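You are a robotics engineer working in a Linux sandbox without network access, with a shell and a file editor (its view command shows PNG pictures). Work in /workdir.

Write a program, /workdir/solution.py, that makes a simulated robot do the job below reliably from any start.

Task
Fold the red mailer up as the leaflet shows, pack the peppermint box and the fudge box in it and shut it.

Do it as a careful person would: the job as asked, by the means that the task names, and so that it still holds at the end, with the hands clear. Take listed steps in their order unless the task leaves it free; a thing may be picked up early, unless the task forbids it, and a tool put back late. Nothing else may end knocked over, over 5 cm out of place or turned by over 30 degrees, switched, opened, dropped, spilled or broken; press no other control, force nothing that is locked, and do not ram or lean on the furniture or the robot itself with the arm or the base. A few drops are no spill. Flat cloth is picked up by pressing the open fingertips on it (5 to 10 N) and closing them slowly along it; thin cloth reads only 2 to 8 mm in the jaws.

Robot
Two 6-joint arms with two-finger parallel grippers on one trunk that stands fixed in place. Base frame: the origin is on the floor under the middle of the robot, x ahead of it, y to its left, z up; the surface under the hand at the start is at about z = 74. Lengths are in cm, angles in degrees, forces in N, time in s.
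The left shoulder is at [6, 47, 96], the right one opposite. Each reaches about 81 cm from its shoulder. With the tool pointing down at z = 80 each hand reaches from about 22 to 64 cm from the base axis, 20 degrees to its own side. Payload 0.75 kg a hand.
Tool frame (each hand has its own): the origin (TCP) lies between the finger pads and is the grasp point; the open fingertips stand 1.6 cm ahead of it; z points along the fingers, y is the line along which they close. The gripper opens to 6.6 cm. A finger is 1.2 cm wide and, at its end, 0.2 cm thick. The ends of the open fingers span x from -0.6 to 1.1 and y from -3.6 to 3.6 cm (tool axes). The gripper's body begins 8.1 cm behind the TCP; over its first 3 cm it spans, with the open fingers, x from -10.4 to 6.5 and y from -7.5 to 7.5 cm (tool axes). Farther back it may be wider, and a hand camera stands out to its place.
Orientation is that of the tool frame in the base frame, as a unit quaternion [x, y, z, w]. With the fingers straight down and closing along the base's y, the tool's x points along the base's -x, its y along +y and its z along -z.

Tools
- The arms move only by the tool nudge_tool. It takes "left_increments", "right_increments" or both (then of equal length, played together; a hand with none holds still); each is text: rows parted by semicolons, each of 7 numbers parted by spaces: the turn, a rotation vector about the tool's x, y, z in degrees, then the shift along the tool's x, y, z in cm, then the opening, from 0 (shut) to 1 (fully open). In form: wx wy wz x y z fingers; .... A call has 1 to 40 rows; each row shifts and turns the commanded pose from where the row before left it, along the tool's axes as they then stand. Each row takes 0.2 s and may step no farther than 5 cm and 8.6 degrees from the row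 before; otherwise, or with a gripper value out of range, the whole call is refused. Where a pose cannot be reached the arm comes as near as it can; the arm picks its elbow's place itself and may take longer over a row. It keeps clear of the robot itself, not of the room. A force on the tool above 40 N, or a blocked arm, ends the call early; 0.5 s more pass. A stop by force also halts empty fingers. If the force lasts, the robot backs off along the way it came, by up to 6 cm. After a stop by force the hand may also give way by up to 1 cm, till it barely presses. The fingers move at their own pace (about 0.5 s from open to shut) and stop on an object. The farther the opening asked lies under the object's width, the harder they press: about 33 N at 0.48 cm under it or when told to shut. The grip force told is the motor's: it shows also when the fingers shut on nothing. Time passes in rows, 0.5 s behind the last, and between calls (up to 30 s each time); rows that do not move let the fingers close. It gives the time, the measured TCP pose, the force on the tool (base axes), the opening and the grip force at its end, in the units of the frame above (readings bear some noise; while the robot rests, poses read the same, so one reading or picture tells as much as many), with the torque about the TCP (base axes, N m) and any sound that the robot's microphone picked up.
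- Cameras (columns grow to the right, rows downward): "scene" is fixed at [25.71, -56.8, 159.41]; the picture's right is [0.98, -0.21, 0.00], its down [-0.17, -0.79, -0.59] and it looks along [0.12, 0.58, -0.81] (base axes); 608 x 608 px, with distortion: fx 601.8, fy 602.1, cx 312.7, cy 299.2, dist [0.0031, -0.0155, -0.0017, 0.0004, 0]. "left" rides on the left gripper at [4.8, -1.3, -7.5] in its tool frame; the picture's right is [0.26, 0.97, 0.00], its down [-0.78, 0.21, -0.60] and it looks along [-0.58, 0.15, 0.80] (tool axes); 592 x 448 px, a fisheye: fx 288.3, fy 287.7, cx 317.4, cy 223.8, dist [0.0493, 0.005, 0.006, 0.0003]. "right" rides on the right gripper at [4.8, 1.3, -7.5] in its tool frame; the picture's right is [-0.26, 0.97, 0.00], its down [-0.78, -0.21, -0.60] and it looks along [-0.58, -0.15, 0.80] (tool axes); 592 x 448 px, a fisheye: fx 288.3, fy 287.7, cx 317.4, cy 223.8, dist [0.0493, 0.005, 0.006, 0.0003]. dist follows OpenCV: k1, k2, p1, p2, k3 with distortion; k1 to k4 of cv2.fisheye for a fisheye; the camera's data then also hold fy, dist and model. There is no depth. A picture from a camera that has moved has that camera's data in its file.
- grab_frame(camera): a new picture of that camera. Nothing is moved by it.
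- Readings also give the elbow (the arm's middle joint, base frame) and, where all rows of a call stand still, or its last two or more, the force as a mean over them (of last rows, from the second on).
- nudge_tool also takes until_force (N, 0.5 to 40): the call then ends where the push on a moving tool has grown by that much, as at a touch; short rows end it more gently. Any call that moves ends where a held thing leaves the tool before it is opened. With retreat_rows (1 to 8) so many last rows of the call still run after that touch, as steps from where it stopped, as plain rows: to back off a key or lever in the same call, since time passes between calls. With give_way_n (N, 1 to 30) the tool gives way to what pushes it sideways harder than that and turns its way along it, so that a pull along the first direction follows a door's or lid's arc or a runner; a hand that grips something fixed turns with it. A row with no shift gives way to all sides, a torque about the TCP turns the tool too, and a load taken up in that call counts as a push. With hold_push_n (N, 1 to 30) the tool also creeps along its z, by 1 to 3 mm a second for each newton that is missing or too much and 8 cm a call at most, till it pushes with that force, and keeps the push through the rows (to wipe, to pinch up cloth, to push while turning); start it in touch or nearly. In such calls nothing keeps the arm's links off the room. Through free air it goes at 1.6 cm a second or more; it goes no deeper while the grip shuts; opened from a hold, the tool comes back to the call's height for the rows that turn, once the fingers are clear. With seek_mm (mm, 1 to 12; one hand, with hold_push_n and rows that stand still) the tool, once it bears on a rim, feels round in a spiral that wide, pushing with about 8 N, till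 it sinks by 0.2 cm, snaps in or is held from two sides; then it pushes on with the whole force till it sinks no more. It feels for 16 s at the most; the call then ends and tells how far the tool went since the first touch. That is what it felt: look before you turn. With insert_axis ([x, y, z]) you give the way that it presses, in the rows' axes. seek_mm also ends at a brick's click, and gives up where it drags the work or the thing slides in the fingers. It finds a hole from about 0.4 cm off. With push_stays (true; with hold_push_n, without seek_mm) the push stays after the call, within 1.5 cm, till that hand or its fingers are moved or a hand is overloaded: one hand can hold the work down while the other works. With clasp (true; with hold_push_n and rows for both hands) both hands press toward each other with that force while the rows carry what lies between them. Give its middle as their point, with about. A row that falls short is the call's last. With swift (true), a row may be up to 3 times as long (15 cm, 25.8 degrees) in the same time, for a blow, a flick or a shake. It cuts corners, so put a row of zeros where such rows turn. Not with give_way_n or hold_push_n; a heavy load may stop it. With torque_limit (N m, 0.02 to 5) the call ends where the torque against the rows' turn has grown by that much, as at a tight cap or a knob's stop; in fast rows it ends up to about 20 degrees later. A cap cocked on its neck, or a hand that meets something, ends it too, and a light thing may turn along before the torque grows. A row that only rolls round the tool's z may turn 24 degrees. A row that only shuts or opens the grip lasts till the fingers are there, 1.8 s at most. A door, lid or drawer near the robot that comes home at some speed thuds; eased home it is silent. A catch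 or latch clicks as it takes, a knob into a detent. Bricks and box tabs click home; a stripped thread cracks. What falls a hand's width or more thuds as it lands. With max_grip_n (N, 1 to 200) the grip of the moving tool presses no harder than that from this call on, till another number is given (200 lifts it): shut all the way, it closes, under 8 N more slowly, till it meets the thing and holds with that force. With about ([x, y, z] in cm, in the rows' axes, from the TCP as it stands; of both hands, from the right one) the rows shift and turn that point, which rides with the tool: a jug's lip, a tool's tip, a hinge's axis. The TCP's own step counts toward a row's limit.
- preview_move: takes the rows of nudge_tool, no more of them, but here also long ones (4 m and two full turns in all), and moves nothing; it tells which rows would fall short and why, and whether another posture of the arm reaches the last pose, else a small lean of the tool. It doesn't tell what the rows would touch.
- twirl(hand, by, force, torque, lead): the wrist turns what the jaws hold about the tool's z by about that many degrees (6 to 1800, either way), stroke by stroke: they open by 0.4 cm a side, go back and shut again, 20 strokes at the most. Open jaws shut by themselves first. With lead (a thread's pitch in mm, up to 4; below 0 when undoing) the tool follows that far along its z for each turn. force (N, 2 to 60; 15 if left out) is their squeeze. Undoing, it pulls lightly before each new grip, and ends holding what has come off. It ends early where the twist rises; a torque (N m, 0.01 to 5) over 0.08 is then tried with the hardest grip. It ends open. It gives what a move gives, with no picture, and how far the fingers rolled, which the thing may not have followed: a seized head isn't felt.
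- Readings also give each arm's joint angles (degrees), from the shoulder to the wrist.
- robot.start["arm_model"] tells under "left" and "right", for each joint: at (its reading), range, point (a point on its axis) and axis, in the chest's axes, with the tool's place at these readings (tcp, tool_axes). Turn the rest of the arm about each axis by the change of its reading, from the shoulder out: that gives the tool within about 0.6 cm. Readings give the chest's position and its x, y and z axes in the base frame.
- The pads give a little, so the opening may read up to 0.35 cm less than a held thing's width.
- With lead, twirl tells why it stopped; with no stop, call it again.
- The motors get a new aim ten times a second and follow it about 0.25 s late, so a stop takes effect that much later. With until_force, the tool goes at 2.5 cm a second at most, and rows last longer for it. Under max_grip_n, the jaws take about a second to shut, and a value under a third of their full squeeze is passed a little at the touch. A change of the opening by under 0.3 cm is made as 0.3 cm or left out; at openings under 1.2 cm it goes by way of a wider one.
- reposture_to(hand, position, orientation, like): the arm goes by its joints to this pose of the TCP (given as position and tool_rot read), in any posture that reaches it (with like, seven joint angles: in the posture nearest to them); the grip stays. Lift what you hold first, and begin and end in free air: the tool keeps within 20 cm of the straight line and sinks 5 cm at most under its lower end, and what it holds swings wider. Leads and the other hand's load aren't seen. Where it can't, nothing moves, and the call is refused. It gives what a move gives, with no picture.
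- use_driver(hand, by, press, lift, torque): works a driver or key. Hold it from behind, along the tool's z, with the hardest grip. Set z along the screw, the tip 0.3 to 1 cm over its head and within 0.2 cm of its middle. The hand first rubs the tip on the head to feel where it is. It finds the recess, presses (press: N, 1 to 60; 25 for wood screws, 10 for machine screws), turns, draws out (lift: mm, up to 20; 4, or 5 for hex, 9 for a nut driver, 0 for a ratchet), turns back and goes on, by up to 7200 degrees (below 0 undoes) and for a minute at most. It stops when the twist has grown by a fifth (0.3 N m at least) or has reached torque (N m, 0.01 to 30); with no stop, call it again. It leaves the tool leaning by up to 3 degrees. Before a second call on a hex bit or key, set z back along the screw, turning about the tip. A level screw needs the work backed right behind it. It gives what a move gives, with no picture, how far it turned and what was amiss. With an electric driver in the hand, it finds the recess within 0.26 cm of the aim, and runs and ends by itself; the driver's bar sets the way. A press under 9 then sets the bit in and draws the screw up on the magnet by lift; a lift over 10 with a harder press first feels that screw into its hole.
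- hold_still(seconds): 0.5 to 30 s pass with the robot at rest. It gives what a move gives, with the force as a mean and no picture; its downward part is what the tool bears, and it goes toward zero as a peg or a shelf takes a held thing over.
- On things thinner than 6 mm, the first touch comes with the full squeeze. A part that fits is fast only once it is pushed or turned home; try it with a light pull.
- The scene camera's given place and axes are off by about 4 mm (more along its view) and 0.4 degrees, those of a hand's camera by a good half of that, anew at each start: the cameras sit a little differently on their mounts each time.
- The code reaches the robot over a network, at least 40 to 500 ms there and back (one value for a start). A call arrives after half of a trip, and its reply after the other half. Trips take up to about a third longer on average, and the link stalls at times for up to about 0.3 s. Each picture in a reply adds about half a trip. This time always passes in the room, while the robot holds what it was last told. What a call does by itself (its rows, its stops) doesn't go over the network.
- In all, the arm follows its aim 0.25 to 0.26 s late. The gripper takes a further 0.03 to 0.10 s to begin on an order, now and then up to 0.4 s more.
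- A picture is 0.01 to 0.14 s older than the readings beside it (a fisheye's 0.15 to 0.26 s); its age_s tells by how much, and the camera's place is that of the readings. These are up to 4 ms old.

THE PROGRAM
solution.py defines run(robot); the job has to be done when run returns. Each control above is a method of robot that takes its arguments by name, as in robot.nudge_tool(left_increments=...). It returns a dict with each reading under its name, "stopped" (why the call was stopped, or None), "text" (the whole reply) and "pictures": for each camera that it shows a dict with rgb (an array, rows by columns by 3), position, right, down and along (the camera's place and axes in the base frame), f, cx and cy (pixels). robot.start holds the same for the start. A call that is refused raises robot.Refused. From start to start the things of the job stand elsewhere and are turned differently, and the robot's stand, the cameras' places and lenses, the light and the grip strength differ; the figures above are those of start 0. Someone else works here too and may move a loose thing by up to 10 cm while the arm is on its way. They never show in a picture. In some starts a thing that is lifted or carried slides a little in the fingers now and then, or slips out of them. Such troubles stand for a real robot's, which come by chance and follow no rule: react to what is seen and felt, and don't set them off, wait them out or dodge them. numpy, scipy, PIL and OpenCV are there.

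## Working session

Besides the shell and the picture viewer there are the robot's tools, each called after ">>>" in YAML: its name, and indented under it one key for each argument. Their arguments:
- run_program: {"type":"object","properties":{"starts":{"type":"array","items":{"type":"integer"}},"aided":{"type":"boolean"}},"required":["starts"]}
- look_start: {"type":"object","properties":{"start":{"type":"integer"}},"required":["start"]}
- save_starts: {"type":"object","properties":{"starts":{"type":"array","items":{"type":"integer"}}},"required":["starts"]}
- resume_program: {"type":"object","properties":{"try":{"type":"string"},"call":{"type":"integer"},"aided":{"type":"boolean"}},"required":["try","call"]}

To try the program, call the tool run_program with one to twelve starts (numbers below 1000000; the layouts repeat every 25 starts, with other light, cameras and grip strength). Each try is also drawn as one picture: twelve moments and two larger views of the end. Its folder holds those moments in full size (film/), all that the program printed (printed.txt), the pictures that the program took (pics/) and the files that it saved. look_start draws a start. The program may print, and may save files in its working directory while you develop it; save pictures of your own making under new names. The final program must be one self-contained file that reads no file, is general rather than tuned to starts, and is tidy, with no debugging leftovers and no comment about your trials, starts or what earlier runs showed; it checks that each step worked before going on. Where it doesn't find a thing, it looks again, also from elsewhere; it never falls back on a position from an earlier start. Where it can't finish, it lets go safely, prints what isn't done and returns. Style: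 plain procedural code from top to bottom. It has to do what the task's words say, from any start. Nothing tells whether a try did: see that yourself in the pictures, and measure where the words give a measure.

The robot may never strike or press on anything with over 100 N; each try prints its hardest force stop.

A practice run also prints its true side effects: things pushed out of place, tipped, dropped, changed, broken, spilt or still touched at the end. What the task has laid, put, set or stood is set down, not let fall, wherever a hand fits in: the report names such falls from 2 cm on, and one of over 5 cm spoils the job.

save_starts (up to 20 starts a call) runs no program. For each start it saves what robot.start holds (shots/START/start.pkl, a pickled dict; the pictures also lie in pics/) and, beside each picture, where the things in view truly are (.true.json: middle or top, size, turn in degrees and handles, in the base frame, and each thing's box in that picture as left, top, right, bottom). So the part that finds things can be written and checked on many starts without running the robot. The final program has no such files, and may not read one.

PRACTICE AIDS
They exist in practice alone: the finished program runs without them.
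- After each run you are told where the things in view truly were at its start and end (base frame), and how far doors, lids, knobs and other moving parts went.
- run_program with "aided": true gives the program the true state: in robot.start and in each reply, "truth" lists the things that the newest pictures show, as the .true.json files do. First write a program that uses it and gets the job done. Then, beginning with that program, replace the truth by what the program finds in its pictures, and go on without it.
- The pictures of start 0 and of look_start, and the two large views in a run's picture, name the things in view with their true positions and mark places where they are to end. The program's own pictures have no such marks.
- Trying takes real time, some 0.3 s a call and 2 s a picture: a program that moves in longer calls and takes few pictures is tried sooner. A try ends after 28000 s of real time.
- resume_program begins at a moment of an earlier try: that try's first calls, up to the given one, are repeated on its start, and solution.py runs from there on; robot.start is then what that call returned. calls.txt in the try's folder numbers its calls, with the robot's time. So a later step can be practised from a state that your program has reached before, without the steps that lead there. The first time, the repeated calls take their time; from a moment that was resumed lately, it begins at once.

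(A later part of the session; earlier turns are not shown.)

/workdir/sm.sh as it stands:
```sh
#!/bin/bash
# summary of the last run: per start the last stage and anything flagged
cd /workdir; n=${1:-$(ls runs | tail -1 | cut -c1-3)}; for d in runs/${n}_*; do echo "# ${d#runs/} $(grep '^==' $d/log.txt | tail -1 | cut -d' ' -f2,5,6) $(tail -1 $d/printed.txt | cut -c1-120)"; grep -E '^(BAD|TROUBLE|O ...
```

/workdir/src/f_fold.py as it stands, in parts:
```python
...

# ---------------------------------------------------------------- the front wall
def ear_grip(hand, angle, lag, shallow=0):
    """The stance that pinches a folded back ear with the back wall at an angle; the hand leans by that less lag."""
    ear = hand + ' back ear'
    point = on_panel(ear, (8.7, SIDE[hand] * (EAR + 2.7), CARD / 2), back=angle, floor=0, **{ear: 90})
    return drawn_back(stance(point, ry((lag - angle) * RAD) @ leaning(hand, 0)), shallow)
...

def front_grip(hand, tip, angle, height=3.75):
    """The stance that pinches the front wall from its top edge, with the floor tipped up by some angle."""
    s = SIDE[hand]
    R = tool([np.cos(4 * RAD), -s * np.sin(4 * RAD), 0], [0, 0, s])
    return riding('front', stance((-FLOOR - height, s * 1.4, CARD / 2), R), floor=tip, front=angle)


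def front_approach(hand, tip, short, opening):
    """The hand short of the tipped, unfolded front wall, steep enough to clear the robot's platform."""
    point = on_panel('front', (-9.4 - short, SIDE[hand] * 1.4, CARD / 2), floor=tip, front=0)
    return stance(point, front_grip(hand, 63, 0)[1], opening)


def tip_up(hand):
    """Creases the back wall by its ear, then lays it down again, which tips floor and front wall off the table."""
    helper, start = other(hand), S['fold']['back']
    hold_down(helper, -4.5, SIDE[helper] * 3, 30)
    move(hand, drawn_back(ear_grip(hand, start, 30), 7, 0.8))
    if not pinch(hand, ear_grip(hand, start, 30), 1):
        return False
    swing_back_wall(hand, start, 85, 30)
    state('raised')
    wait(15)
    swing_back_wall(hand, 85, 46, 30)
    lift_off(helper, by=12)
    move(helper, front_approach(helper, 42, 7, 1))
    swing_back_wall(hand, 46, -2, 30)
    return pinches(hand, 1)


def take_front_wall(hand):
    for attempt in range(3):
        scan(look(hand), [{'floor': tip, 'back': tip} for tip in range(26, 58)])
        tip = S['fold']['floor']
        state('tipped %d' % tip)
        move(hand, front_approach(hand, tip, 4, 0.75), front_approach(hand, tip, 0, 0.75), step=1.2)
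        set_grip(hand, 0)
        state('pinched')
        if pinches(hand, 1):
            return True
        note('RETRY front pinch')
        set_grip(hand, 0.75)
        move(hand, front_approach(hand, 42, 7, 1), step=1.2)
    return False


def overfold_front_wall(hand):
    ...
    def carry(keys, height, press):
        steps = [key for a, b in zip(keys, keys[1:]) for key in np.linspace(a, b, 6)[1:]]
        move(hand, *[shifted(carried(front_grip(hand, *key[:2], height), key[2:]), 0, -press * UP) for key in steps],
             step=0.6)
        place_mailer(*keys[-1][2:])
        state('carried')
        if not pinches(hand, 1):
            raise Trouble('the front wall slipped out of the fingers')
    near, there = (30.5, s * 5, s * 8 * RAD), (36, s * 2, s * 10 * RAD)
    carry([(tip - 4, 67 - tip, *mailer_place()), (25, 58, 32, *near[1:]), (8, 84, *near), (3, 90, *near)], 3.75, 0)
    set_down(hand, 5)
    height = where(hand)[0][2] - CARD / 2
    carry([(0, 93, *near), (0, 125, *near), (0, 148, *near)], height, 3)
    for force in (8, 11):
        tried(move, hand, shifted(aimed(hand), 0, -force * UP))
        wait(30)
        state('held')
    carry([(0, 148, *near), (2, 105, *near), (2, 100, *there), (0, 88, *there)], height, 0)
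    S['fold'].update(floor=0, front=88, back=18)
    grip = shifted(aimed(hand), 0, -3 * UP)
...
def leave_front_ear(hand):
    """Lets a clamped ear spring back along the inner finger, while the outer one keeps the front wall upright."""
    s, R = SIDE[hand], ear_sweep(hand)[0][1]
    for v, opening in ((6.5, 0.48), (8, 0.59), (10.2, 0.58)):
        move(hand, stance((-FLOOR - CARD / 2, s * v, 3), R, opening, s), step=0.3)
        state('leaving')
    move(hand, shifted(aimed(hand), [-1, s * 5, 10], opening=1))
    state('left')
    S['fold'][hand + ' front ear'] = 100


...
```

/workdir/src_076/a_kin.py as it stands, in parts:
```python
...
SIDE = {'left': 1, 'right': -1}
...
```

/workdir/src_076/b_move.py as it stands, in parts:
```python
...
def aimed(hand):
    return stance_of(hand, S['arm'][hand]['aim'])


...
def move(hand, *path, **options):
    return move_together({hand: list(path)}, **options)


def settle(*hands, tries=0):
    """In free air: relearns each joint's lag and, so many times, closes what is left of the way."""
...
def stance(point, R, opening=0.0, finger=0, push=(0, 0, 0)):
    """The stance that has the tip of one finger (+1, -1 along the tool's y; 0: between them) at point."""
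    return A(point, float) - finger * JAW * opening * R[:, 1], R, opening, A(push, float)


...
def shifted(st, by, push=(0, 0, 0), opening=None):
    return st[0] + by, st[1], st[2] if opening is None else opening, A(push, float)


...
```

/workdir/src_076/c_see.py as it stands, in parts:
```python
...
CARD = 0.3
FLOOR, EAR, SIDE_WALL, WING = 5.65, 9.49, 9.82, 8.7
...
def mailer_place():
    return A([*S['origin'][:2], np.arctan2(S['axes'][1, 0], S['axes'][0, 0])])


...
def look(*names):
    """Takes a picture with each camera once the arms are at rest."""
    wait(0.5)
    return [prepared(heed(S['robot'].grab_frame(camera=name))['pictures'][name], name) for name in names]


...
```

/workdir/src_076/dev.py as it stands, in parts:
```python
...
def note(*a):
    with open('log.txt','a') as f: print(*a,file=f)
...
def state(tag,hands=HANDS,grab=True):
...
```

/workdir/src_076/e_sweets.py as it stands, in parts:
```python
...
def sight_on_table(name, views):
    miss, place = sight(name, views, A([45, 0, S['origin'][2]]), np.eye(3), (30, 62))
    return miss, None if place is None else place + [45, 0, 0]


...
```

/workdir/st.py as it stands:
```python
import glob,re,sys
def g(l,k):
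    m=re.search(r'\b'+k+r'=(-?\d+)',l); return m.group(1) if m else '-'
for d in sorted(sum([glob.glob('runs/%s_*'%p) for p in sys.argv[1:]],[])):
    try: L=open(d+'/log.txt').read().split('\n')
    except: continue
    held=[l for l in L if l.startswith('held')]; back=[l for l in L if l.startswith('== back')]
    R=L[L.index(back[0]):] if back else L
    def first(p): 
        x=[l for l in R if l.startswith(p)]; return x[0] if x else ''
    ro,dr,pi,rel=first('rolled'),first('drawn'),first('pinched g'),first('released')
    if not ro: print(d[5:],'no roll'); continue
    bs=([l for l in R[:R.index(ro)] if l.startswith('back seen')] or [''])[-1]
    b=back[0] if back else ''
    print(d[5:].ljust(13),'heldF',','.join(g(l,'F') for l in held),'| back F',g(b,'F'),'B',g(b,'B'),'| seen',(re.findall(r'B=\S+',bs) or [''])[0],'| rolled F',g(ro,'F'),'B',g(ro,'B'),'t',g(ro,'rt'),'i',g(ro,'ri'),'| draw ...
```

```bash
cd /workdir; python3 st.py 080; ./sm.sh 080; for s in 109 24 15; do echo "# $s"; sed -n '/^pinched.*/,/== back/p' runs/080_start$s/log.txt | grep -E '^(carried|held|leaving|left|== )' | cut -c1-170; done
```

```text
080_start104  heldF 146,147 | back F 86 B 87 | seen B=86/87 | rolled F - B 87 t 98 i 54 | drawn F 86 B 87 t 72 | pinch t 71 | rel t 80 F -
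080_start106  heldF 148,148 | back F 86 B 87 | seen B=86/86 | rolled F - B 86 t 98 i 55 | drawn F 86 B 86 t 70 | pinch t 74 | rel t 80 F -
080_start109  heldF 142,142 | back F 82 B 86 | seen B=85/85 | rolled F - B 87 t 82 i 75 | drawn F 83 B 87 t 69 | pinch t 70 | rel t 77 F -
080_start15   heldF 147,148 | back F 86 B 86 | seen B=83/84 | rolled F - B 88 t 98 i 61 | drawn F 86 B 88 t 70 | pinch t 71 | rel t 77 F -
080_start18   heldF 146,147 | back F 86 B 87 | seen B=86/86 | rolled F 86 B 86 t 98 i 56 | drawn F 86 B 86 t 70 | pinch t 72 | rel t 80 F -
080_start24   heldF 144,145 | back F 85 B 85 | seen B=84/84 | rolled F 85 B 86 t 94 i 62 | drawn F 85 B 86 t 71 | pinch t 71 | rel t 80 F -
080_start43   heldF 146,147 | back F 85 B 87 | seen B=85/86 | rolled F - B 86 t 95 i 56 | drawn F 86 B 86 t 70 | pinch t 70 | rel t 80 F -
080_start7    heldF 146,148 | back F 86 B 87 | seen B=85/85 | rolled F - B 85 t 95 i 58 | drawn F 86 B 85 t 70 | pinch t 71 | rel t 80 F -
080_start8    heldF 146,147 | back F 87 B 87 | seen B=87/87 | rolled F - B 87 t 99 i 57 | drawn F 87 B 87 t 70 | pinch t 70 | rel t 80 F -
080_start9    heldF 147,148 | back F 87 B 86 | seen B=85/86 | rolled F - B 86 t 96 i 56 | drawn F 86 B 86 t 70 | pinch t 71 | rel t 80 F -
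# 080_start104 side1 342, t=672 
ODD 300 {'stopped in row 2 (right hand)': 'LEFT'}
# 080_start106 side1 326, t=807 
ODD 284 {'stopped in row 2 (right hand)': 'LEFT'}
ODD 285 {'stopped in row 2 (right hand)': 'LEFT'}
ODD 286 {'stopped in row 2 (right hand)': 'LEFT'}
# 080_start109 side1 353, t=714 
ODD 292 {'stopped in row 1 (right hand)': 'LEFT'}
# 080_start15 side1 350, t=706 
ODD 286 {'stopped in row 2 (right hand)': 'LEFT'}
ODD 287 {'stopped in row 2 (right hand)': 'LEFT'}
# 080_start18 side1 328, t=643 
ODD 285 {'stopped in row 1 (right hand)': 'LEFT'}
# 080_start24 side1 323, t=692 
# 080_start43 side1 326, t=670 
ODD 284 {'stopped in row 2 (right hand)': 'LEFT'}
ODD 285 {'stopped in row 1 (right hand)': 'LEFT'}
ODD 286 {'stopped in row 3 (right hand)': 'LEFT'}
# 080_start7 side1 339, t=734 
# 080_start8 side1 328, t=750 
ODD 289 {'stopped in row 2 (right hand)': 'LEFT'}
ODD 290 {'stopped in row 2 (right hand)': 'LEFT'}
ODD 292 {'stopped in row 1 (right hand)': 'LEFT'}
# 080_start9 side1 328, t=660 
ODD 290 {'stopped in row 1 (right hand)': 'LEFT'}
ODD 291 {'stopped in row 2 (right hand)': 'LEFT'}
# 109
carried M(-0.1,0.6,1.2,y0,t10) B=36 F=79 lbe=100 rbe=90 |l -5.4,1.6,4.6 e0.1,0.2,0.2 f8 w0.22 |r 4.6,-34.8,12.0 e0.0,-0.1,0.2 f9 
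carried M(1.3,0.6,0.6,y2,t4) B=18 F=139 lbe=100 lfe=-4 rbe=90 rfe=-4 |l -2.2,1.3,2.6 e0.2,-0.1,0.4 f27 w0.24 |r 4.6,-34.8,12.1 e0.0,-0.1,0.4 f8 
held M(1.4,0.7,0.3,y2,t1) B=2 F=142 lbe=100 lfe=-11 rbe=90 rfe=-11 |l -2.2,1.4,2.0 e0.2,0.0,-0.2 f13 w0.24 |r 4.6,-34.9,12.4 e0.1,-0.2,0.7 f3 
held M(1.4,0.7,0.3,y2,t1) B=1 F=142 lbe=100 lfe=-12 rbe=90 rfe=-12 |l -2.2,1.5,2.0 e0.2,0.1,-0.2 f17 w0.24 |r 4.6,-34.9,12.6 e0.1,-0.2,0.8 f1 
carried M(-0.3,0.8,0.8,y0,t5) B=15 F=82 lbe=100 lfe=-1 rbe=90 rfe=-1 |l -5.8,1.6,3.7 e0.0,0.2,-0.2 f21 w0.19 |r -1.5,-31.1,12.6 e0.1,-0.2,0.9 f1 
== front done, call 208, t=465 M(0.2,1.0,0.5,y0,t2) B=14 F=85 lbe=100 lfe=-1 rbe=90 rfe=-1 |l -5.3,1.7,3.2 e0.2,0.1,-0.1 f12 w0.19 |r -1.5,-31.1,12.6 e0.1,-0.2,0.9 f2 
leaving M(0.1,0.0,0.1,y4,t0) B=86 F=95 lbe=87 lfe=-1 rbe=90 rfe=157 |l 2.9,9.6,3.9 e0.1,0.1,0.1 f8 w0.19 |r -3.9,-6.3,4.0 e0.3,0.2,1.0 f15 w2.41 
leaving M(0.2,0.0,0.1,y4,t0) B=86 F=84 lbe=87 lfe=-1 rbe=90 rfe=132 |l 2.9,9.6,3.9 e0.1,0.1,0.1 f8 w0.19 |r -3.7,-7.7,3.5 e0.2,0.3,0.5 f13 
leaving M(0.2,0.0,0.1,y4,t0) B=86 F=82 lbe=87 lfe=-1 rbe=90 rfe=105 |l 2.9,9.6,3.9 e0.1,0.1,0.1 f8 w0.19 |r -4.0,-10.1,3.0 e-0.1,0.1,-0.0 f18 
left M(0.2,0.0,0.1,y4,t0) B=86 F=82 lbe=87 lfe=-1 rfe=104 |l 2.9,9.6,3.9 e0.1,0.1,0.1 f8 w0.19 |r -4.9,-15.3,12.9 e-0.1,-0.1,-0.1 f17 
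== back done, call 258, t=562 M(0.0,0.4,0.1,y1,t0) B=86 F=82 lbe=86 lfe=-1 rfe=104 |l 3.3,9.8,3.9 e0.1,0.1,0.1 f8 w0.19 |r -6.1,-14.7,13.0 e-0.2,-0.2,-0.0 f12 
== side1 done, call 353, t=714 M(-0.0,0.4,0.1,y0,t0) B=86 F=88 lbe=85 rfe=90 rt=91 |l 3.2,9.9,3.8 e0.0,-0.0,0.0 f1 w0.19 |r -6.1,-13.1,16.0 e-0.1,-0.2,-0.0 f14 
# 24
carried M(0.1,-0.0,0.9,y-1,t8) B=38 F=81 lbe=99 rbe=89 |l -5.4,1.5,4.7 e0.1,0.1,0.2 f9 w0.23 |r 4.3,-36.1,12.1 e-0.4,-0.2,0.4 f14 
carried M(1.0,-0.2,0.6,y0,t4) B=25 F=139 lbe=99 lfe=-4 rbe=89 rfe=-4 |l -2.1,1.1,2.9 e0.0,-0.3,0.6 f22 w0.23 |r 4.3,-36.2,12.3 e-0.4,-0.2,0.5 f9 
held M(1.0,-0.0,0.1,y-1,t0) B=4 F=144 lbe=99 lfe=-16 rbe=89 rfe=-16 |l -2.1,1.3,2.0 e0.0,-0.1,-0.4 f10 w0.23 |r 4.4,-36.2,12.6 e-0.3,-0.2,0.9 f5 
held M(0.9,0.1,0.1,y-1,t0) B=1 F=145 lbe=99 lfe=-21 rbe=89 rfe=-21 |l -2.1,1.4,1.9 e0.1,-0.0,-0.5 f13 w0.20 |r 4.4,-36.2,12.7 e-0.3,-0.2,1.0 f2 
carried M(-0.1,0.2,0.6,y0,t4) B=12 F=84 lbe=99 lfe=-9 rbe=89 rfe=-9 |l -5.7,1.5,4.1 e0.1,0.1,-0.2 f18 w0.20 |r -1.8,-32.5,12.8 e-0.3,-0.2,1.0 f1 
== front done, call 202, t=464 M(-0.3,0.2,0.6,y0,t2) B=13 F=86 lbe=99 lfe=-9 rbe=89 rfe=-9 ro=1 |l -5.8,1.4,4.0 e0.0,0.0,-0.1 f5 w0.20 |r -1.7,-32.4,12.8 e-0.2,-0.2,1.1 f
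leaving M(0.0,-0.6,0.3,y1,t1) B=84 F=89 lbe=90 lfe=-9 rbe=89 rfe=145 |l 3.0,9.4,4.0 e0.1,-0.1,0.2 f5 w0.20 |r -4.1,-6.6,3.6 e0.1,-0.1,0.6 f18 
leaving M(0.0,-0.6,0.2,y1,t1) B=84 F=85 lbe=89 lfe=-9 rbe=89 rfe=127 |l 2.9,9.5,4.0 e0.1,-0.0,0.2 f6 w0.20 |r -3.9,-8.2,3.1 e-0.1,-0.2,0.1 f16 
leaving M(0.0,-0.6,0.2,y2,t1) B=85 F=85 lbe=89 lfe=-9 rbe=89 rfe=104 |l 2.9,9.5,3.9 e0.1,-0.0,0.2 f4 w0.20 |r -4.1,-10.3,3.0 e-0.2,-0.1,-0.0 f17 
left M(0.0,-0.6,0.2,y2,t1) B=85 F=85 lbe=89 lfe=-9 rfe=104 |l 2.9,9.5,3.9 e0.1,-0.0,0.1 f4 w0.20 |r -5.2,-15.2,13.0 e-0.3,-0.0,-0.0 f16 
== back done, call 252, t=563 M(-0.1,-0.3,0.2,y0,t0) B=85 F=85 lbe=89 lfe=-9 rfe=104 |l 3.1,9.6,3.8 e0.1,0.0,0.1 f4 w0.20 |r -6.0,-15.0,13.0 e-0.5,-0.1,0.0 f12 
== side1 done, call 323, t=692 M(-0.2,-0.3,0.2,y-1,t0) B=87 F=88 lbe=86 lfe=-9 rfe=90 rt=91 |l 3.0,9.7,3.7 e0.1,-0.0,0.0 f3 w0.20 |r -6.5,-13.1,16.1 e-0.4,-0.2,0.1 f12 
# 15
carried M(0.3,0.6,0.5,y-1,t3) B=41 F=87 lbe=100 rbe=90 |l -5.2,1.5,4.5 e0.3,0.1,0.1 f10 w0.21 |r 6.1,-36.0,11.7 e0.1,0.2,-0.1 f13 
carried M(0.3,0.2,0.1,y0,t0) B=11 F=141 lbe=100 lfe=-9 rbe=90 rfe=-9 |l -2.3,1.1,2.5 e0.2,-0.3,0.4 f21 w0.27 |r 6.2,-36.1,11.8 e0.1,0.2,0.1 f9 
held M(0.3,0.3,0.1,y0,t0) B=6 F=147 lbe=100 lfe=-25 rbe=90 rfe=-25 |l -2.1,1.1,2.2 e0.4,-0.3,0.1 f16 w0.17 |r 6.2,-36.1,12.1 e0.2,0.2,0.4 f4 
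held M(0.2,0.3,0.1,y0,t0) B=4 F=148 lbe=100 lfe=-27 rbe=90 rfe=-27 |l -2.1,1.2,2.1 e0.4,-0.2,0.0 f19 w0.17 |r 6.3,-36.1,12.3 e0.3,0.2,0.6 f2 
carried M(-0.1,0.5,0.2,y0,t0) B=14 F=88 lbe=100 lfe=-13 rbe=90 rfe=-13 |l -5.6,1.4,3.9 e0.2,0.0,0.0 f18 w0.17 |r 0.2,-32.4,12.3 e0.3,0.2,0.6 f1 
== front done, call 203, t=452 M(-0.4,-0.0,0.1,y-1,t0) B=15 F=88 lbe=100 lfe=-13 rbe=90 rfe=-13 |l -6.0,0.7,3.9 e-0.0,-0.2,0.0 f13 w0.17 |r 0.2,-32.4,12.4 e0.3,0.2,0.6 f2
leaving M(-0.4,-0.1,0.3,y1,t2) B=85 F=92 lbe=89 lfe=-13 rbe=90 rfe=144 |l 2.9,9.7,3.9 e0.1,0.2,0.1 f5 w0.17 |r -4.2,-6.5,2.7 e0.0,-0.0,-0.3 f15 
leaving M(-0.2,-0.2,0.3,y2,t1) B=85 F=87 lbe=88 lfe=-13 rbe=90 rfe=126 |l 2.9,9.7,3.9 e0.0,0.2,0.1 f5 w0.17 |r -3.8,-8.2,2.6 e0.0,-0.2,-0.4 f17 
leaving M(-0.2,-0.2,0.3,y2,t1) B=85 F=86 lbe=88 lfe=-13 rbe=90 rfe=104 |l 2.8,9.7,3.9 e0.0,0.2,0.1 f5 w0.17 |r -3.8,-10.3,2.7 e0.0,-0.1,-0.3 f16 
left M(-0.2,-0.1,0.2,y2,t1) B=85 F=86 lbe=88 lfe=-13 rfe=104 |l 2.8,9.7,3.8 e-0.0,0.2,0.0 f5 w0.17 |r -4.9,-14.9,12.8 e0.0,0.3,-0.2 f15 
== back done, call 254, t=550 M(-0.2,-0.0,0.3,y-1,t2) B=86 F=86 lbe=88 lfe=-13 rfe=104 |l 3.2,9.7,3.9 e0.0,0.3,0.2 f4 w0.17 |r -5.6,-14.8,12.9 e-0.1,0.1,-0.1 f11 
== side1 done, call 350, t=706 M(-0.2,0.0,0.2,y-0,t0) B=88 F=88 lbe=88 lfe=-13 rfe=90 rt=94 |l 3.1,9.8,3.6 e-0.0,-0.1,0.0 f1 w0.17 |r -5.9,-13.1,16.1 e0.0,-0.1,0.1 f10 
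```

```bash
cd /workdir; python3 - <<'E'
import glob,re,numpy as np
for d in sorted(glob.glob('runs/07[26]_*')+glob.glob('runs/080_*')):
    L=open(d+'/log.txt').read().split('\n')
    l=[l for l in L if l.startswith('held')][-1]
    M=[float(x) for x in re.search(r'M\(([^,]+),([^,]+),([^,]+),',l).groups()]; h=[float(x) for x in re.search(r'\|l ([^,]+),([^,]+),(\S+)',l).groups()]
    t=[l for l in L if l.startswith('tipped')][-1]; i=L.index(t); p=L[i+1] if L[i+1].startswith('pinched') else L[i+2]
    c=[l for l in L if l.startswith('carried')]
    print(d[5:].ljust(13),'r %.2f'%np.hypot(h[0]+5.65-M[0],h[2]-.15),re.search(r'F=\d+',l).group(0),re.findall(r'B=\d+',l),'|',t[:46],'|',p[8:38],'|',c[0][8:32], '| z last',re.search(r'\|l [^,]+,[^,]+,(\S+)',c[-1]).group(1))
E
```

```text
072_start10   r 3.84 F=146 ['B=16'] | tipped 46 M(1.8,-0.1,4.5,y-0,t42) B=40 F=1 L=2 | M(1.7,-0.1,4.3,y1,t42) B=39 F= | M(0.1,0.2,0.5,y-1,t3) B= | z last 3.9
072_start12   r 3.21 F=146 ['B=6'] | tipped 46 M(2.0,-0.2,4.5,y-0,t45) B=41 L=4 lbe | M(2.0,-0.2,4.4,y-0,t44) B=40 F | M(0.9,-0.2,0.7,y-2,t5) B | z last 3.6
072_start14   r 3.55 F=141 ['B=19'] | tipped 46 M(1.5,0.3,4.4,y1,t44) B=41 L=3 lbe=1 | M(1.5,0.3,4.4,y1,t44) B=41 F=1 | M(0.2,0.5,0.6,y0,t5) B=4 | z last 3.7
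072_start15   r 3.40 F=145 ['B=10'] | tipped 46 M(1.6,0.2,4.8,y-0,t43) B=40 F=1 L=2  | M(1.3,0.2,4.4,y1,t41) B=38 F=1 | M(0.0,0.1,0.7,y-1,t6) B= | z last 3.4
072_start18   r 3.93 F=142 ['B=24'] | tipped 45 M(1.4,0.3,4.3,y-0,t43) B=41 F=1 L=2  | {'stops so far': '1, the harde | M(0.4,0.4,0.7,y0,t5) B=4 | z last 4.4
072_start19   r 3.31 F=146 ['B=10'] | tipped 46 M(1.4,-0.0,4.3,y-0,t44) B=41 F=1 L=3 | M(1.4,-0.0,4.3,y-1,t44) B=41 F | M(0.5,0.3,0.6,y-1,t4) B= | z last 3.5
072_start20   r 3.84 F=144 ['B=14'] | tipped 47 M(1.2,-0.2,4.3,y-1,t43) B=41 F=1 L=2 | M(1.2,-0.2,4.2,y-1,t43) B=41 F | M(-0.1,-0.4,0.6,y-1,t4)  | z last 3.6
072_start21   r 3.77 F=142 ['B=20'] | tipped 45 M(1.9,0.1,4.3,y1,t44) B=42 F=1 L=2 l | M(1.5,0.1,4.0,y1,t39) B=37 F=1 | M(0.3,0.2,0.5,y0,t3) B=4 | z last 4.0
072_start24   r 3.59 F=145 ['B=13'] | tipped 46 M(1.5,-0.3,4.5,y-0,t44) B=41 F=1 L=3 | M(1.5,-0.3,4.4,y-0,t44) B=41 F | M(0.3,0.1,0.5,y0,t4) B=4 | z last 3.6
072_start5    r 3.54 F=142 ['B=16'] | tipped 47 M(1.2,-0.0,4.5,y-0,t43) B=40 F=1 L=2 | M(1.2,-0.0,4.4,y1,t42) B=40 F= | M(-0.2,-0.1,0.7,y-2,t6)  | z last 3.3
072_start7    r 3.35 F=144 ['B=20'] | tipped 48 M(1.9,0.1,4.7,y0,t43) B=41 F=1 L=1 l | M(2.0,0.1,4.8,y0,t45) B=43 F=1 | M(0.5,0.4,0.7,y-2,t5) B= | z last 4.0
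072_start8    r 3.90 F=142 ['B=19'] | tipped 45 M(1.3,-0.3,4.5,y-1,t43) B=41 F=1 L=2 | M(1.1,-0.2,4.2,y0,t41) B=39 F= | M(-0.1,-0.1,0.7,y-1,t5)  | z last 3.8
076_start104  r 3.26 F=146 ['B=11'] | tipped 45 M(1.5,-0.1,4.4,y-0,t44) B=41 F=1 L=3 | {'stops so far': '2, the harde | M(0.5,-0.1,0.6,y-1,t5) B | z last 3.5
076_start106  r 3.79 F=142 ['B=19'] | tipped 45 M(1.5,-0.0,4.5,y1,t44) B=42 F=1 L=1  | M(1.1,0.0,4.1,y1,t40) B=38 F=1 | M(-0.1,0.2,0.6,y-1,t4) B | z last 3.7
076_start109  r 2.93 F=141 ['B=10'] | tipped 50 M(1.8,0.6,5.7,y1,t46) B=35 F=1 L=10  | M(1.7,0.6,5.4,y2,t44) B=33 F=1 | M(-0.0,0.6,1.0,y0,t8) B= | z last 2.9
080_start104  r 3.09 F=147 [] | tipped 47 M(1.8,0.0,4.7,y-0,t45) B=40 F=1 L=5  | M(1.5,0.1,4.4,y-0,t41) B=36 F= | M(0.3,0.2,0.7,y-1,t6) B= | z last 3.4
080_start106  r 3.57 F=148 [] | tipped 45 M(1.6,0.2,4.6,y1,t43) B=41 F=1 L=1 l | M(1.3,0.2,4.2,y2,t39) B=37 F=1 | M(-0.1,0.5,0.5,y-1,t3) B | z last 3.5
080_start109  r 2.76 F=142 ['B=1'] | tipped 51 M(1.7,0.6,5.9,y1,t46) B=35 F=1 L=9 T | M(1.6,0.6,5.8,y1,t46) B=35 F=1 | M(-0.1,0.6,1.2,y0,t10) B | z last 3.7
080_start15   r 3.88 F=148 ['B=4'] | tipped 46 M(1.4,0.0,4.3,y-0,t43) B=41 F=1 L=2  | M(1.5,0.0,4.4,y-0,t45) B=42 F= | M(0.3,0.6,0.5,y-1,t3) B= | z last 3.9
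080_start18   r 3.52 F=147 ['B=1'] | tipped 46 M(1.5,0.4,4.4,y-1,t44) B=42 F=1 L=2  | M(1.4,0.4,4.2,y0,t42) B=40 F=1 | M(0.3,0.4,0.7,y-1,t5) B= | z last 3.8
080_start24   r 3.18 F=145 ['B=1'] | tipped 49 M(1.6,0.0,5.4,y-1,t46) B=36 F=1 L=9  | M(1.5,0.0,5.3,y0,t45) B=35 F=1 | M(0.1,-0.0,0.9,y-1,t8) B | z last 4.1
080_start43   r 3.34 F=147 [] | tipped 46 M(1.6,0.5,4.4,y-0,t44) B=41 F=1 L=3  | M(1.5,0.5,4.3,y1,t42) B=40 F=1 | M(0.3,0.5,0.7,y-1,t5) B= | z last 3.5
080_start7    r 3.62 F=148 ['B=5'] | tipped 46 M(1.8,-0.0,4.3,y0,t44) B=42 F=1 L=2  | M(1.7,-0.0,4.3,y0,t43) B=40 F= | M(0.4,0.0,0.6,y0,t4) B=4 | z last 3.9
080_start8    r 3.69 F=147 ['B=3'] | tipped 46 M(1.2,-0.5,4.5,y-0,t44) B=41 F=1 L=2 | M(1.3,-0.5,4.5,y-0,t45) B=42 F | M(-0.1,-0.3,0.7,y-1,t6)  | z last 3.6
080_start9    r 3.76 F=148 [] | tipped 46 M(1.7,0.4,4.5,y0,t44) B=41 F=1 L=3 l | M(1.4,0.5,4.1,y0,t40) B=38 F=1 | M(0.1,0.6,0.5,y0,t3) B=4 | z last 3.8
```

```bash
cd /workdir; cat src/e_sweets.py; grep -B4 -A6 "RETRY grasp an" runs/079_start20/log.txt runs/076_start104/log.txt | cut -d- -f2- | cut -c1-260
```

```text
# ---------------------------------------------------------------- the boxes of sweets
# Size of each box, and of its green part from the top down: a label, or the whole box.
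SWEETS = {'peppermint box': ((13.5, 4.8, 1.7), (8.6, 2.6, 0)), 'fudge box': ((10.5, 5.2, 1.8), (10.5, 5.2, 1.8))}
PACKING_PLACE = A([39.5, 0, 0])
TIP_HEIGHT = 0.4


def rays(cam, uv):
    """Directions, in the camera's axes, of picture places."""
    xy = (uv - [cam['cx'], cam['cy']]) / [cam['f'], cam['fy']]
    r = np.linalg.norm(xy, axis=1) + 1e-9
    a, d = np.arctan(r), cam['dist']
    if cam['model'] == 'fisheye':
        for _ in range(8):
            a = r / (1 + a ** 2 * (d[0] + a ** 2 * (d[1] + a ** 2 * (d[2] + a ** 2 * d[3]))))
    return np.column_stack([xy * (np.sin(a) / r)[:, None], np.cos(a)])


def green_shapes(view):
    rgb = cv2.GaussianBlur(view['rgb'].astype(np.float32), (0, 0), 0.8)
    green = (rgb[..., 1] - np.maximum(rgb[..., 0], rgb[..., 2])) / (rgb[..., 1] + 20) > 0.13
    green = cv2.morphologyEx(green.astype(np.uint8), cv2.MORPH_CLOSE, np.ones((9, 9)))
    shapes = cv2.findContours(green, cv2.RETR_EXTERNAL, cv2.CHAIN_APPROX_SIMPLE)[0]
    return [cv2.convexHull(shape)[:, 0].astype(float) for shape in shapes if cv2.contourArea(shape) > 30]


def common_part(a, b):
    """Points round the area that two outlines share."""
    points = [point for outline, border in ((a, b), (b, a))
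              for point in np.linspace(outline, np.roll(outline, 1, 0), 12).reshape(-1, 2)
              if cv2.pointPolygonTest(border, point.tolist(), True) > -0.02]
    return cv2.convexHull(A(points or [[0, 0]], np.float32))


def sight(name, views, origin, axes, span):
    """The best sighting of a box lying within a span of a plane's origin: how far off its size is, and its place."""
    (_, _, height), (length, breadth, depth) = SWEETS[name]
    best = np.inf, None
    for view in views:
        p, R = camera_pose(view)
        p, R = axes.T @ (p - origin), axes.T @ R
        for shape in green_shapes(view):
            ways = rays(view, shape) @ R.T
            if ways[:, 2].max() > -0.15:
                continue
            plan = common_part(*[(p + ways * (z - p[2]) / ways[:, 2:])[:, :2].astype(np.float32)
                                 for z in (height, height - depth)])
            if cv2.contourArea(plan) < 3:
                continue
            (x, y), sides, angle = cv2.minAreaRect(plan)
            angle = (angle + 90 * (sides[1] > sides[0])) * RAD
            ends = A([(u, v, 0) for u in (-6, -5.5, -5, 5, 5.5, 6) for v in np.linspace(-1.5, 1.5, 7)])
            red = sample(view['red'], pixels(view, (ends @ rz(angle).T + [x, y, height] - p) @ R))
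            striped = 0.15 < np.mean(np.nan_to_num(red) > 0.25) < 0.8
            miss = abs(max(sides) / length - 1) + abs(min(sides) / breadth - 1) + 0.5 * (depth == 0 and not striped)
            if miss < best[0] and abs(x) < span[0] and abs(y) < span[1]:
                best = miss, A([x, y, angle])
    return best


def sight_on_table(name, views):
    miss, place = sight(name, views, A([45, 0, S['origin'][2]]), np.eye(3), (30, 62))
    return miss, None if place is None else place + [45, 0, 0]


def search_for(name):
    """Looks over both sides of the table, from several places, till a box is seen."""
    for x, y, roll in ((28, 35, 0), (36, 42, 45), (42, 28, -40), (44, 36, 100), (30, 18, 0)):
        move_together({hand: [from_base((x, SIDE[hand] * y, 20), leaning(hand, 0, 0, roll), 1)] for hand in HANDS},
                      step=3.5, squeeze=200)
        miss, place = sight_on_table(name, look('scene', *HANDS))
        if miss < 0.45:
            return place
    raise Trouble('the %s is not to be seen' % name)


def ease(hand, st):
    """How well a stance suits the arm: below 0 it is out of reach or too near the robot's platform."""
    try:
        q = motor_angles(hand, *st[:2])
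    except Trouble:
        return -9
    corners = A([(x, y, -9.7) for x in (-3, 3) for y in (-7.5, 7.5)] + [(-10.4, 0, -10), (6.5, 0, -9)])
    corners = (corners @ st[1].T + st[0]) @ S['axes'].T + S['origin']
    room = np.maximum(corners[:, 0] - 17, corners[:, 2] - 83).min() - 2.3
    return min(room / 4, (HIGHEST - q).min() / 0.15 - 0.2, (q - LOWEST).min() / 0.15 - 0.5, 1)


def sweet_grip(hand, place):
    """The tool axes that suit best to take a box across its width: in the base frame and in the box's own."""
    options = []
    for flip in (0, np.pi):
        for along in (0, 15, -15, 30, -30):
            for across in (0, 9, -9):
                R = rz(place[2] + flip) @ rx(across * RAD) @ ry(along * RAD) @ DOWN
                room = min(ease(hand, from_base((*place[:2], z), R, 1)) for z in (0.5, 9))
                options.append((min(room, 0.7) - abs(along) / 50 - abs(across) / 20 - 5 * (room < 0), along, R))
    score, along, R = max(options, key=lambda option: option[0])
    if score < -4:
        raise Trouble('a box of sweets is out of reach')
    return R, ry(along * RAD) @ DOWN


def holds(hand, name):
    return -0.7 < width(hand) - SWEETS[name][0][1] < 0.35


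def grasp(hand, name, place):
    """Takes a box that lies at a place and lifts it a little; tells whether it came along."""
    R, S['held'] = sweet_grip(hand, place)
    grip = from_base((*place[:2], TIP_HEIGHT + JAW * abs(R[2, 1])), R, 1)
    move(hand, shifted(grip, 8 * UP), shifted(grip, 3 * UP))
    settle(hand, tries=2)
    move(hand, grip, step=0.5)
    if where(hand)[0][2] > grip[0][2] + 0.6:
        return False
    set_grip(hand, 0)
    state('gripped', [hand])
    return holds(hand, name) and move(hand, shifted(grip, 3 * UP, opening=0), step=0.8) and holds(hand, name)


def pick_up(name):
    """Finds a box, takes it and lifts it; returns the hand that holds it."""
    place = S['sweets'].pop(name, None)
    for attempt in range(10):
        if place is None:
            place = search_for(name)
        if S['fold']['front'] and np.all(np.abs((place - mailer_place()) @ S['axes'])[:2] < (FLOOR + 1, EAR + 1)):
            raise Trouble('the %s lies askew in the mailer' % name)
        hand = HANDS[int(place[1] < 0)]
        R = sweet_grip(hand, place)[0]
        move(hand, from_base(A([*place[:2], 10]) + 2.5 * R[:, 0] * [1, 1, 0], R, 1), step=3.5)
        settle(hand)
        miss, seen = sight_on_table(name, look(hand))
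        note('sight', name, '%.2f' % miss, seen)
        if miss < 0.25 and np.linalg.norm(seen[:2] - place[:2]) < 2.5 and abs(np.sin(seen[2] - place[2])) < 0.3:
            if tried(grasp, hand, name, seen):
                return hand
            note('RETRY grasp')
            set_grip(hand, 1)
            move(hand, shifted(aimed(hand), 7 * UP))
        place = seen if miss < 0.25 or miss < 1 and attempt % 2 == 0 else None
    raise Trouble('the %s could not be picked up' % name)


def holding(hand, point, tilt=0):
    """The stance that has the held box's underside at a point, its length along v and its far side tilted up."""
    options = [stance(point + TIP_HEIGHT * box[:, 2], box @ S['held'])
               for box in (ry(-tilt * RAD) @ rz(SIDE[hand] * turn * RAD) for turn in (-90, 90))]
    return options[0] if ease(hand, options[0]) > 0 else options[1]


def set_aside(hand, name):
    """Sets the held box down far out on the hand's own side; tells whether it got there."""
    spot = (49, SIDE[hand] * 42)
    there = holding(hand, from_base((*spot, 0), DOWN, 0)[0])
    done = holds(hand, name) and move(hand, shifted(there, 2.5 * UP), step=2)
    if done:
        settle(hand, tries=1)
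        done = move(hand, there, step=0.4)
    set_grip(hand, 1)
    state('parked %s' % done, [hand])
    if done:
        S['sweets'][name] = A([*spot, mailer_place()[2] + np.pi / 2])
    stand_by(hand)
    return done


def in_the_way(name):
    if name not in S['sweets']:
        S['sweets'][name] = search_for(name)
    (length, breadth, _), (x, y, angle) = SWEETS[name][0], S['sweets'][name]
    rim = A([(u, v, 0) for u in np.linspace(-0.5, 0.5, 7) * length for v in (-breadth / 2, breadth / 2)])
    rim = rim @ rz(angle).T + [x, y, 0]
    return x < 28 or np.any(np.abs(rim[:, 1]) < np.where(rim[:, 0] < 48, 32, 19))


def clear_room():
    """Moves the boxes out of the room that the folding needs."""
    for name in SWEETS:
        for attempt in range(6):
            if in_the_way(name):
                set_aside(pick_up(name), name)
        if in_the_way(name):
            raise Trouble('the %s could not be moved aside' % name)


def slid_in_hand(hand, name):
    """How far the held box's middle is from the fingers; None if it does not lie square in them."""
    point, R = where(hand)[:2]
    box = R @ S['held'].T
    origin = S['origin'] + S['axes'] @ (point - TIP_HEIGHT * box[:, 2])
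    miss, seen = sight(name, look(hand), origin, S['axes'] @ box, (3.5, 2))
    note('in hand', '%.2f' % miss, seen)
    return seen[0] * box[:, 0] if miss < 0.35 else None


def lay_in(hand, name, floor, only_if_square):
    """Lays the held box in the mailer, leaning back to pass between the front wall and the upright lid."""
    tilt, u = np.interp(floor, [0.3, 2], [23, 20.5]), np.interp(floor, [0.3, 2], [2.3, 1.6])
    if not move(hand, holding(hand, A([u - 2, SIDE[hand] * 27, 3]), tilt / 2), step=2):
        return
    fetch(other(hand), BESIDE, PACKING_PLACE, 2)
    there = holding(hand, A([u, 0, floor + 1.2]), tilt)
    over = shifted(there, [-1, 0, 7.7 - floor])
    if not (holds(hand, name) and move(hand, shifted(over, [-1, SIDE[hand] * 19, 0]), over, step=2)):
        return
    settle(hand, tries=2)
    slid = slid_in_hand(hand, name)
    state('over', [hand])
    if slid is not None:
        there, over = shifted(there, -slid), shifted(over, -slid)
    elif only_if_square:
        return
    if move(hand, over, shifted(there, [-0.4, 0, 3.5]), shifted(there, 2 * UP), shifted(there, 1.2 * UP), step=0.6):
        state('nearly down', [hand])
        move(hand, shifted(there, np.clip(aimed(hand)[0] - where(hand)[0], -1, 1)), step=0.4)
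        state('down', [hand])
        set_grip(hand, (SWEETS[name][0][1] + 0.45) / (2 * JAW))
    state('opened', [hand])
    move(hand, shifted(aimed(hand), 2.5 * UP), shifted(over, 0, opening=aimed(hand)[2]), step=0.8)


def take_back(hand, name):
    """Carries a box that could not be laid in out over the side wall and sets it down."""
    here = aimed(hand)
    if abs(here[0][1]) < 20:
        above = shifted(here, [-0.5, 0, 9.5 - here[0][2]])
        move(hand, above, shifted(above, [-1, SIDE[hand] * 20 - here[0][1], 0]), step=2)
    set_aside(hand, name)


def is_packed(hand, name, floor):
    views = locate([hand], OVER_FRONT, ('lid',))
    miss, seen = sight(name, views, S['origin'] + floor * UP, S['axes'], (5, 8))
    note('packed', '%.2f' % miss, seen)
    stand_by(*HANDS)
    return miss < 0.7


def pack(name, floor):
    """Packs a box on a floor of some height: the mailer's own, or the box under it."""
    for attempt in range(6):
        hand = pick_up(name)
        tried(lay_in, hand, name, floor, attempt < 2)
        if aimed(hand)[2] == 0 and holds(hand, name):
            take_back(hand, name)
        elif is_packed(hand, name, floor) or is_packed(other(hand), name, floor):
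            return
        note('RETRY pack')
    raise Trouble('the %s could not be packed' % name)


calibrated [0.31 0.3  0.32 0.3  0.68 0.26 0.56 0.33 0.83 0.31 0.43 0.52 0.41 0.28]
== survey done, call 33, t=42 M(-0.5,-0.3,0.1,y0,t0) |l 5.0,13.7,13.9 e0.1,0.1,-0.0 f9 |r -0.9,-13.3,15.5 e-0.0,0.0,-0.1 f3 
sight peppermint box 0.01 [33.42 33.85  0.93]
ODD 45 {'stops so far': '1, the hardest at 44 N', 'stopped in row 6 (left hand)': 'the force on the tool passed its limit at 44 N (the readings are from after the stop); the commanded pose is now the measured one'}
runs/079_start20/log.txt:RETRY grasp an arm was blocked
RETRY grasp
ODD 46 {'stops so far': '1, the hardest at 44 N'}
ODD 47 {'stops so far': '1, the hardest at 44 N'}
ODD 48 {'stops so far': '1, the hardest at 44 N'}
sight peppermint box 0.00 [27.2  33.14  0.84]
posture [ 60.  21. 145. -66.  35. 174.]
-
posture [  40.   28.  100.   -9.   82. -178.]
posture [  34.   19.  149. -173.   19.  161.]
posture [ 34.  -2. 148. -25.   3.  13.]
ODD 45 {'stops so far': '1, the hardest at 40 N', 'stopped in row 6 (left hand)': 'the force on the tool passed its limit at 40 N (the readings are from after the stop); the commanded pose is now the measured one'}
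runs/076_start104/log.txt:RETRY grasp an arm was blocked
RETRY grasp
ODD 46 {'stops so far': '1, the hardest at 40 N'}
ODD 47 {'stops so far': '1, the hardest at 40 N'}
posture [  39.   22.  127.  -16.   31. -171.]
posture [  39.    9.  124.  -11.   46. -178.]
posture [  37.    2.  136.  -12.   26. -178.]
```

```bash
cd /workdir; grep -E "sight|gripped|parked|ODD 45" runs/076_start104/log.txt | cut -c1-200 | head; sed -n 40,48p runs/076_start104/calls.txt; grep -E "sight|gripped|parked" runs/079_start20/log.txt | cut -c1-200 | head; sed -n 40,48p runs/079_start20/calls.txt; grep -l "passed its limit" runs/07*/log.txt runs/08*/log.txt; grep -h -B2 "passed its limit" runs/072_start18/log.txt runs/076_start104/log.txt | cut -c1-250
```

```text
sight peppermint box 0.01 [33.57 28.9   2.33]
ODD 45 {'stops so far': '1, the hardest at 40 N', 'stopped in row 6 (left hand)': 'the force on the tool passed its limit at 40 N (the readings are from after the stop); the commanded pose is now the 
sight peppermint box 0.01 [34.89 34.29  2.32]
sight peppermint box 0.02 [34.89 34.15  2.32]
gripped M(-0.3,-0.1,0.1,y-0,t0) p(34.9,34.0,0.8,y133,t0) f(25.6,-47.7,0.9,y-54,t0) |l 24.1,33.8,0.3 e0.0,0.1,-0.1 f9 w4.74 
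parked True M(-0.3,-0.1,0.1,y-0,t0) p(48.9,41.8,0.8,y-59,t0) f(25.6,-47.7,0.9,y-54,t0) |l 40.2,33.3,0.3 e-0.1,0.1,-0.1 f5 
sight fudge box 0.01 [ 25.75 -47.73   2.2 ]
gripped M(-0.3,-0.1,0.1,y-0,t0) p(48.9,41.8,0.8,y-59,t0) f(25.8,-47.6,0.9,y-54,t0) |r -25.1,-32.1,0.4 e0.2,0.1,-0.0 f5 w5.15 
parked True M(-0.3,-0.1,0.1,y-0,t0) p(48.9,41.8,0.8,y-59,t0) f(48.8,-41.8,0.9,y121,t0) |r -2.1,-39.2,0.5 e0.2,-0.1,0.1 f9 
40 50.2 s hold_still
41 50.3 s grab_frame
42 52.0 s nudge_tool
43 52.7 s nudge_tool
44 53.5 s nudge_tool
45 55.8 s nudge_tool
46 56.6 s nudge_tool
47 58.0 s nudge_tool
48 59.0 s nudge_tool
sight peppermint box 0.01 [33.42 33.85  0.93]
sight peppermint box 0.00 [27.2  33.14  0.84]
sight peppermint box 0.01 [27.29 33.13  0.85]
gripped M(-0.5,-0.3,0.1,y0,t0) p(27.1,32.8,0.8,y49,t0) f(29.1,-46.6,0.9,y76,t0) |l 7.4,36.7,0.5 e-0.1,0.0,0.1 f9 w4.73 
parked True M(-0.5,-0.3,0.1,y0,t0) p(49.0,41.6,0.8,y-75,t0) f(29.1,-46.6,0.9,y76,t0) |l 30.8,39.7,0.5 e0.0,0.1,0.1 f6 
40 51.2 s hold_still
41 51.3 s grab_frame
42 53.0 s nudge_tool
43 53.8 s nudge_tool
44 54.6 s nudge_tool
45 56.7 s nudge_tool
46 57.5 s nudge_tool
47 58.9 s nudge_tool
48 60.1 s nudge_tool
runs/070_start17/log.txt
runs/070_start9/log.txt
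runs/072_start18/log.txt
runs/076_start104/log.txt
runs/079_start20/log.txt
fit 0.96 [31.4 -4.2 -0.9] M(-0.2,0.1,y-0) 
== ear1 done, call 122, t=193 M(-0.2,0.1,0.2,y-0,t0) lbe=100 |l 4.8,13.1,14.6 e0.0,-0.1,0.6 f7 |r 4.9,-13.0,14.0 e-0.1,-0.2,0.0 f12 
ODD 132 {'stops so far': '1, the hardest at 43 N', 'stopped in row 1 (right hand)': 'the force on the tool passed its limit at 43 N (the readings are from after the stop); the commanded pose is now the measured one'}
--
posture [  34.   19.  149. -173.   19.  161.]
posture [ 34.  -2. 148. -25.   3.  13.]
ODD 45 {'stops so far': '1, the hardest at 40 N', 'stopped in row 6 (left hand)': 'the force on the tool passed its limit at 40 N (the readings are from after the stop); the commanded pose is now the measured one'}
--
ODD 127 {'stops so far': '1, the hardest at 40 N'}
ODD 128 {'stops so far': '1, the hardest at 40 N'}
ODD 129 {'stops so far': '2, the hardest at 40 N', 'stopped in row 1 (left hand)': 'the force on the tool passed its limit at 40 N (the readings are from after the stop); the commanded pose is now the measured one'}
```

```bash
cd /workdir; python3 - <<'E'
p='src/f_fold.py'; s=open(p).read()
s=s.replace('''# ---------------------------------------------------------------- the front wall
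def ear_grip''','''# ---------------------------------------------------------------- the front wall
PINCH_HEIGHT = 4.1


def ear_grip''')
s=s.replace('def front_grip(hand, tip, angle, height=3.75):','def front_grip(hand, tip, angle, height=PINCH_HEIGHT):')
s=s.replace("(-9.4 - short, SIDE[hand] * 1.4, CARD / 2)","(-FLOOR - PINCH_HEIGHT - short, SIDE[hand] * 1.4, CARD / 2)")
s=s.replace("42, 7, 1)","42, 6.6, 1)").replace("front_approach(hand, tip, 4, 0.75)","front_approach(hand, tip, 3.6, 0.75)")
s=s.replace('''    carry([(tip - 4, 67 - tip, *mailer_place()), (25, 58, 32, *near[1:]), (8, 84, *near), (3, 90, *near)], 3.75, 0)
''','''    carry([(tip - 4, 67 - tip, *mailer_place()), (25, 58, 32, *near[1:]), (8, 84, *near), (3, 90, *near)],
          PINCH_HEIGHT, 0)
''')
s=s.replace('''    for v, opening in ((6.5, 0.48), (8, 0.59), (10.2, 0.58)):
        move(hand, stance((-FLOOR - CARD / 2, s * v, 3), R, opening, s), step=0.3)
        state('leaving')
    move(hand, shifted(aimed(hand), [-1, s * 5, 10], opening=1))
    state('left')
''','''    for v, opening in ((6.5, 0.48), (8, 0.59), (10.2, 0.58)):
        move(hand, stance((-FLOOR - CARD / 2, s * v, 3), R, opening, s), step=0.3)
    move(hand, shifted(aimed(hand), [-1, s * 5, 10], opening=1))
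''')
open(p,'w').write(s)
p='src/e_sweets.py'; s=open(p).read()
s=s.replace('''    settle(hand, tries=2)
    move(hand, grip, step=0.5)
    if where''','''    settle(hand, tries=2)
    seen = sight_on_table(name, look(hand))[1]
    note('hover', seen, place)
    if seen is None or np.linalg.norm(seen[:2] - place[:2]) > 2:
        return False
    move(hand, grip, step=0.5)
    if where''')
open(p,'w').write(s)
E
./mk.sh exp.py; python3 fake.py 2>&1 | tail -16 | cut -c1-170
```

```text
sweets  t=   0  apart 0.0 
layout  t=  20  l: lo[10  2 28 -6] hi[41 48 83 50] jump4 plat11.2 r: lo[12  2 30 -5] hi[50 45 90 50] jump3 plat13.0 apart 11.6 tried
ear1    t=  79  l: lo[ 22   6  36 -37] hi[48 79 60 43] jump4 plat14.0 r: lo[12 20 34 24] hi[ 40  28  49 124] jump5 plat13.1 apart 2.7 lay_ear_over
ear2    t= 138  l: lo[22 17 43 35] hi[ 51  21  57 131] jump5 plat13.8 r: lo[ 12   7  32 -50] hi[38 84 52 39] jump4 plat13.4 apart 2.5 lay_ear_over
front   t= 304  l: lo[ 22 -31  17 -49] hi[ 63  48  97 128] jump5 plat2.4 r: lo[ 14 -86  36  20] hi[ 57  21 104 148] jump5 plat1.6 apart 3.9 swing_back_wall
back    t= 385  l: lo[ 18 -50  21 -40] hi[ 55  22  96 109] jump4 plat4.4 r: lo[ 9 13 27 24] hi[34 63 89 92] jump4 plat3.4 apart 3.7 sweep_and_clamp
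side1   t= 533  l: lo[ 30 -46  36 102] hi[ 33 -42  43 107] jump3 plat8.5 r: lo[  10  -26   25 -147] hi[ 40  72  58 157] jump5 plat6.5 apart 2.1 roll_side_again
ear4    t= 576  l: lo[  8 -42  28  72] hi[ 36  61  54 102] jump5 plat4.7 r: lo[  12  -18   44 -126] hi[38 17 52 31] jump5 plat5.9 apart 4.0 back_off
side2   t= 722  l: lo[  12  -25   26 -146] hi[ 42  70  59 155] jump5 plat8.2 r: lo[  31  -18   37 -104] hi[  34  -17   44 -103] jump4 plat5.7 apart 2.1 roll_side_again
setout  t= 736  l: lo[-17   0  50  29] hi[13 18 69 35] jump1 plat10.9 r: lo[ -17  -18   45 -120] hi[38  0 69 29] jump5 plat5.9 apart 10.3 stand_by
pack1   t= 781  l: lo[-17 -29  30 -45] hi[ 53   8  69 102] jump5 plat10.8 r: lo[-17   0  50 -48] hi[26 85 69 29] jump4 plat10.9 apart 4.6 lay_in
pack2   t= 823  l: lo[-17   0  50 -48] hi[26 85 69 29] jump4 plat10.9 r: lo[-17 -25  31 -88] hi[51  8 69 51] jump5 plat10.5 apart 4.8 set_grip
flap    t= 890  l: lo[ -16    1   28 -107] hi[ 45 150  84 126] jump5 plat4.5 r: lo[-15 -52  39 -82] hi[34 -2 68 24] jump4 plat3.2 apart 3.4 push_front_wall
wings   t= 948  l: lo[ 14  68  48 -37] hi[ 41 127  63  65] jump4 plat12.7 r: lo[ 10 -52  39 -83] hi[41 81 63 65] jump4 plat3.2 apart 10.2 sweep_and_clamp
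shut    t=1187  l: lo[ -1 -97  18 -82] hi[46 88 87 56] jump5 plat2.1 r: lo[-17   0  49 -51] hi[26 88 69 53] jump5 plat10.8 apart 13.0 press_lid
```

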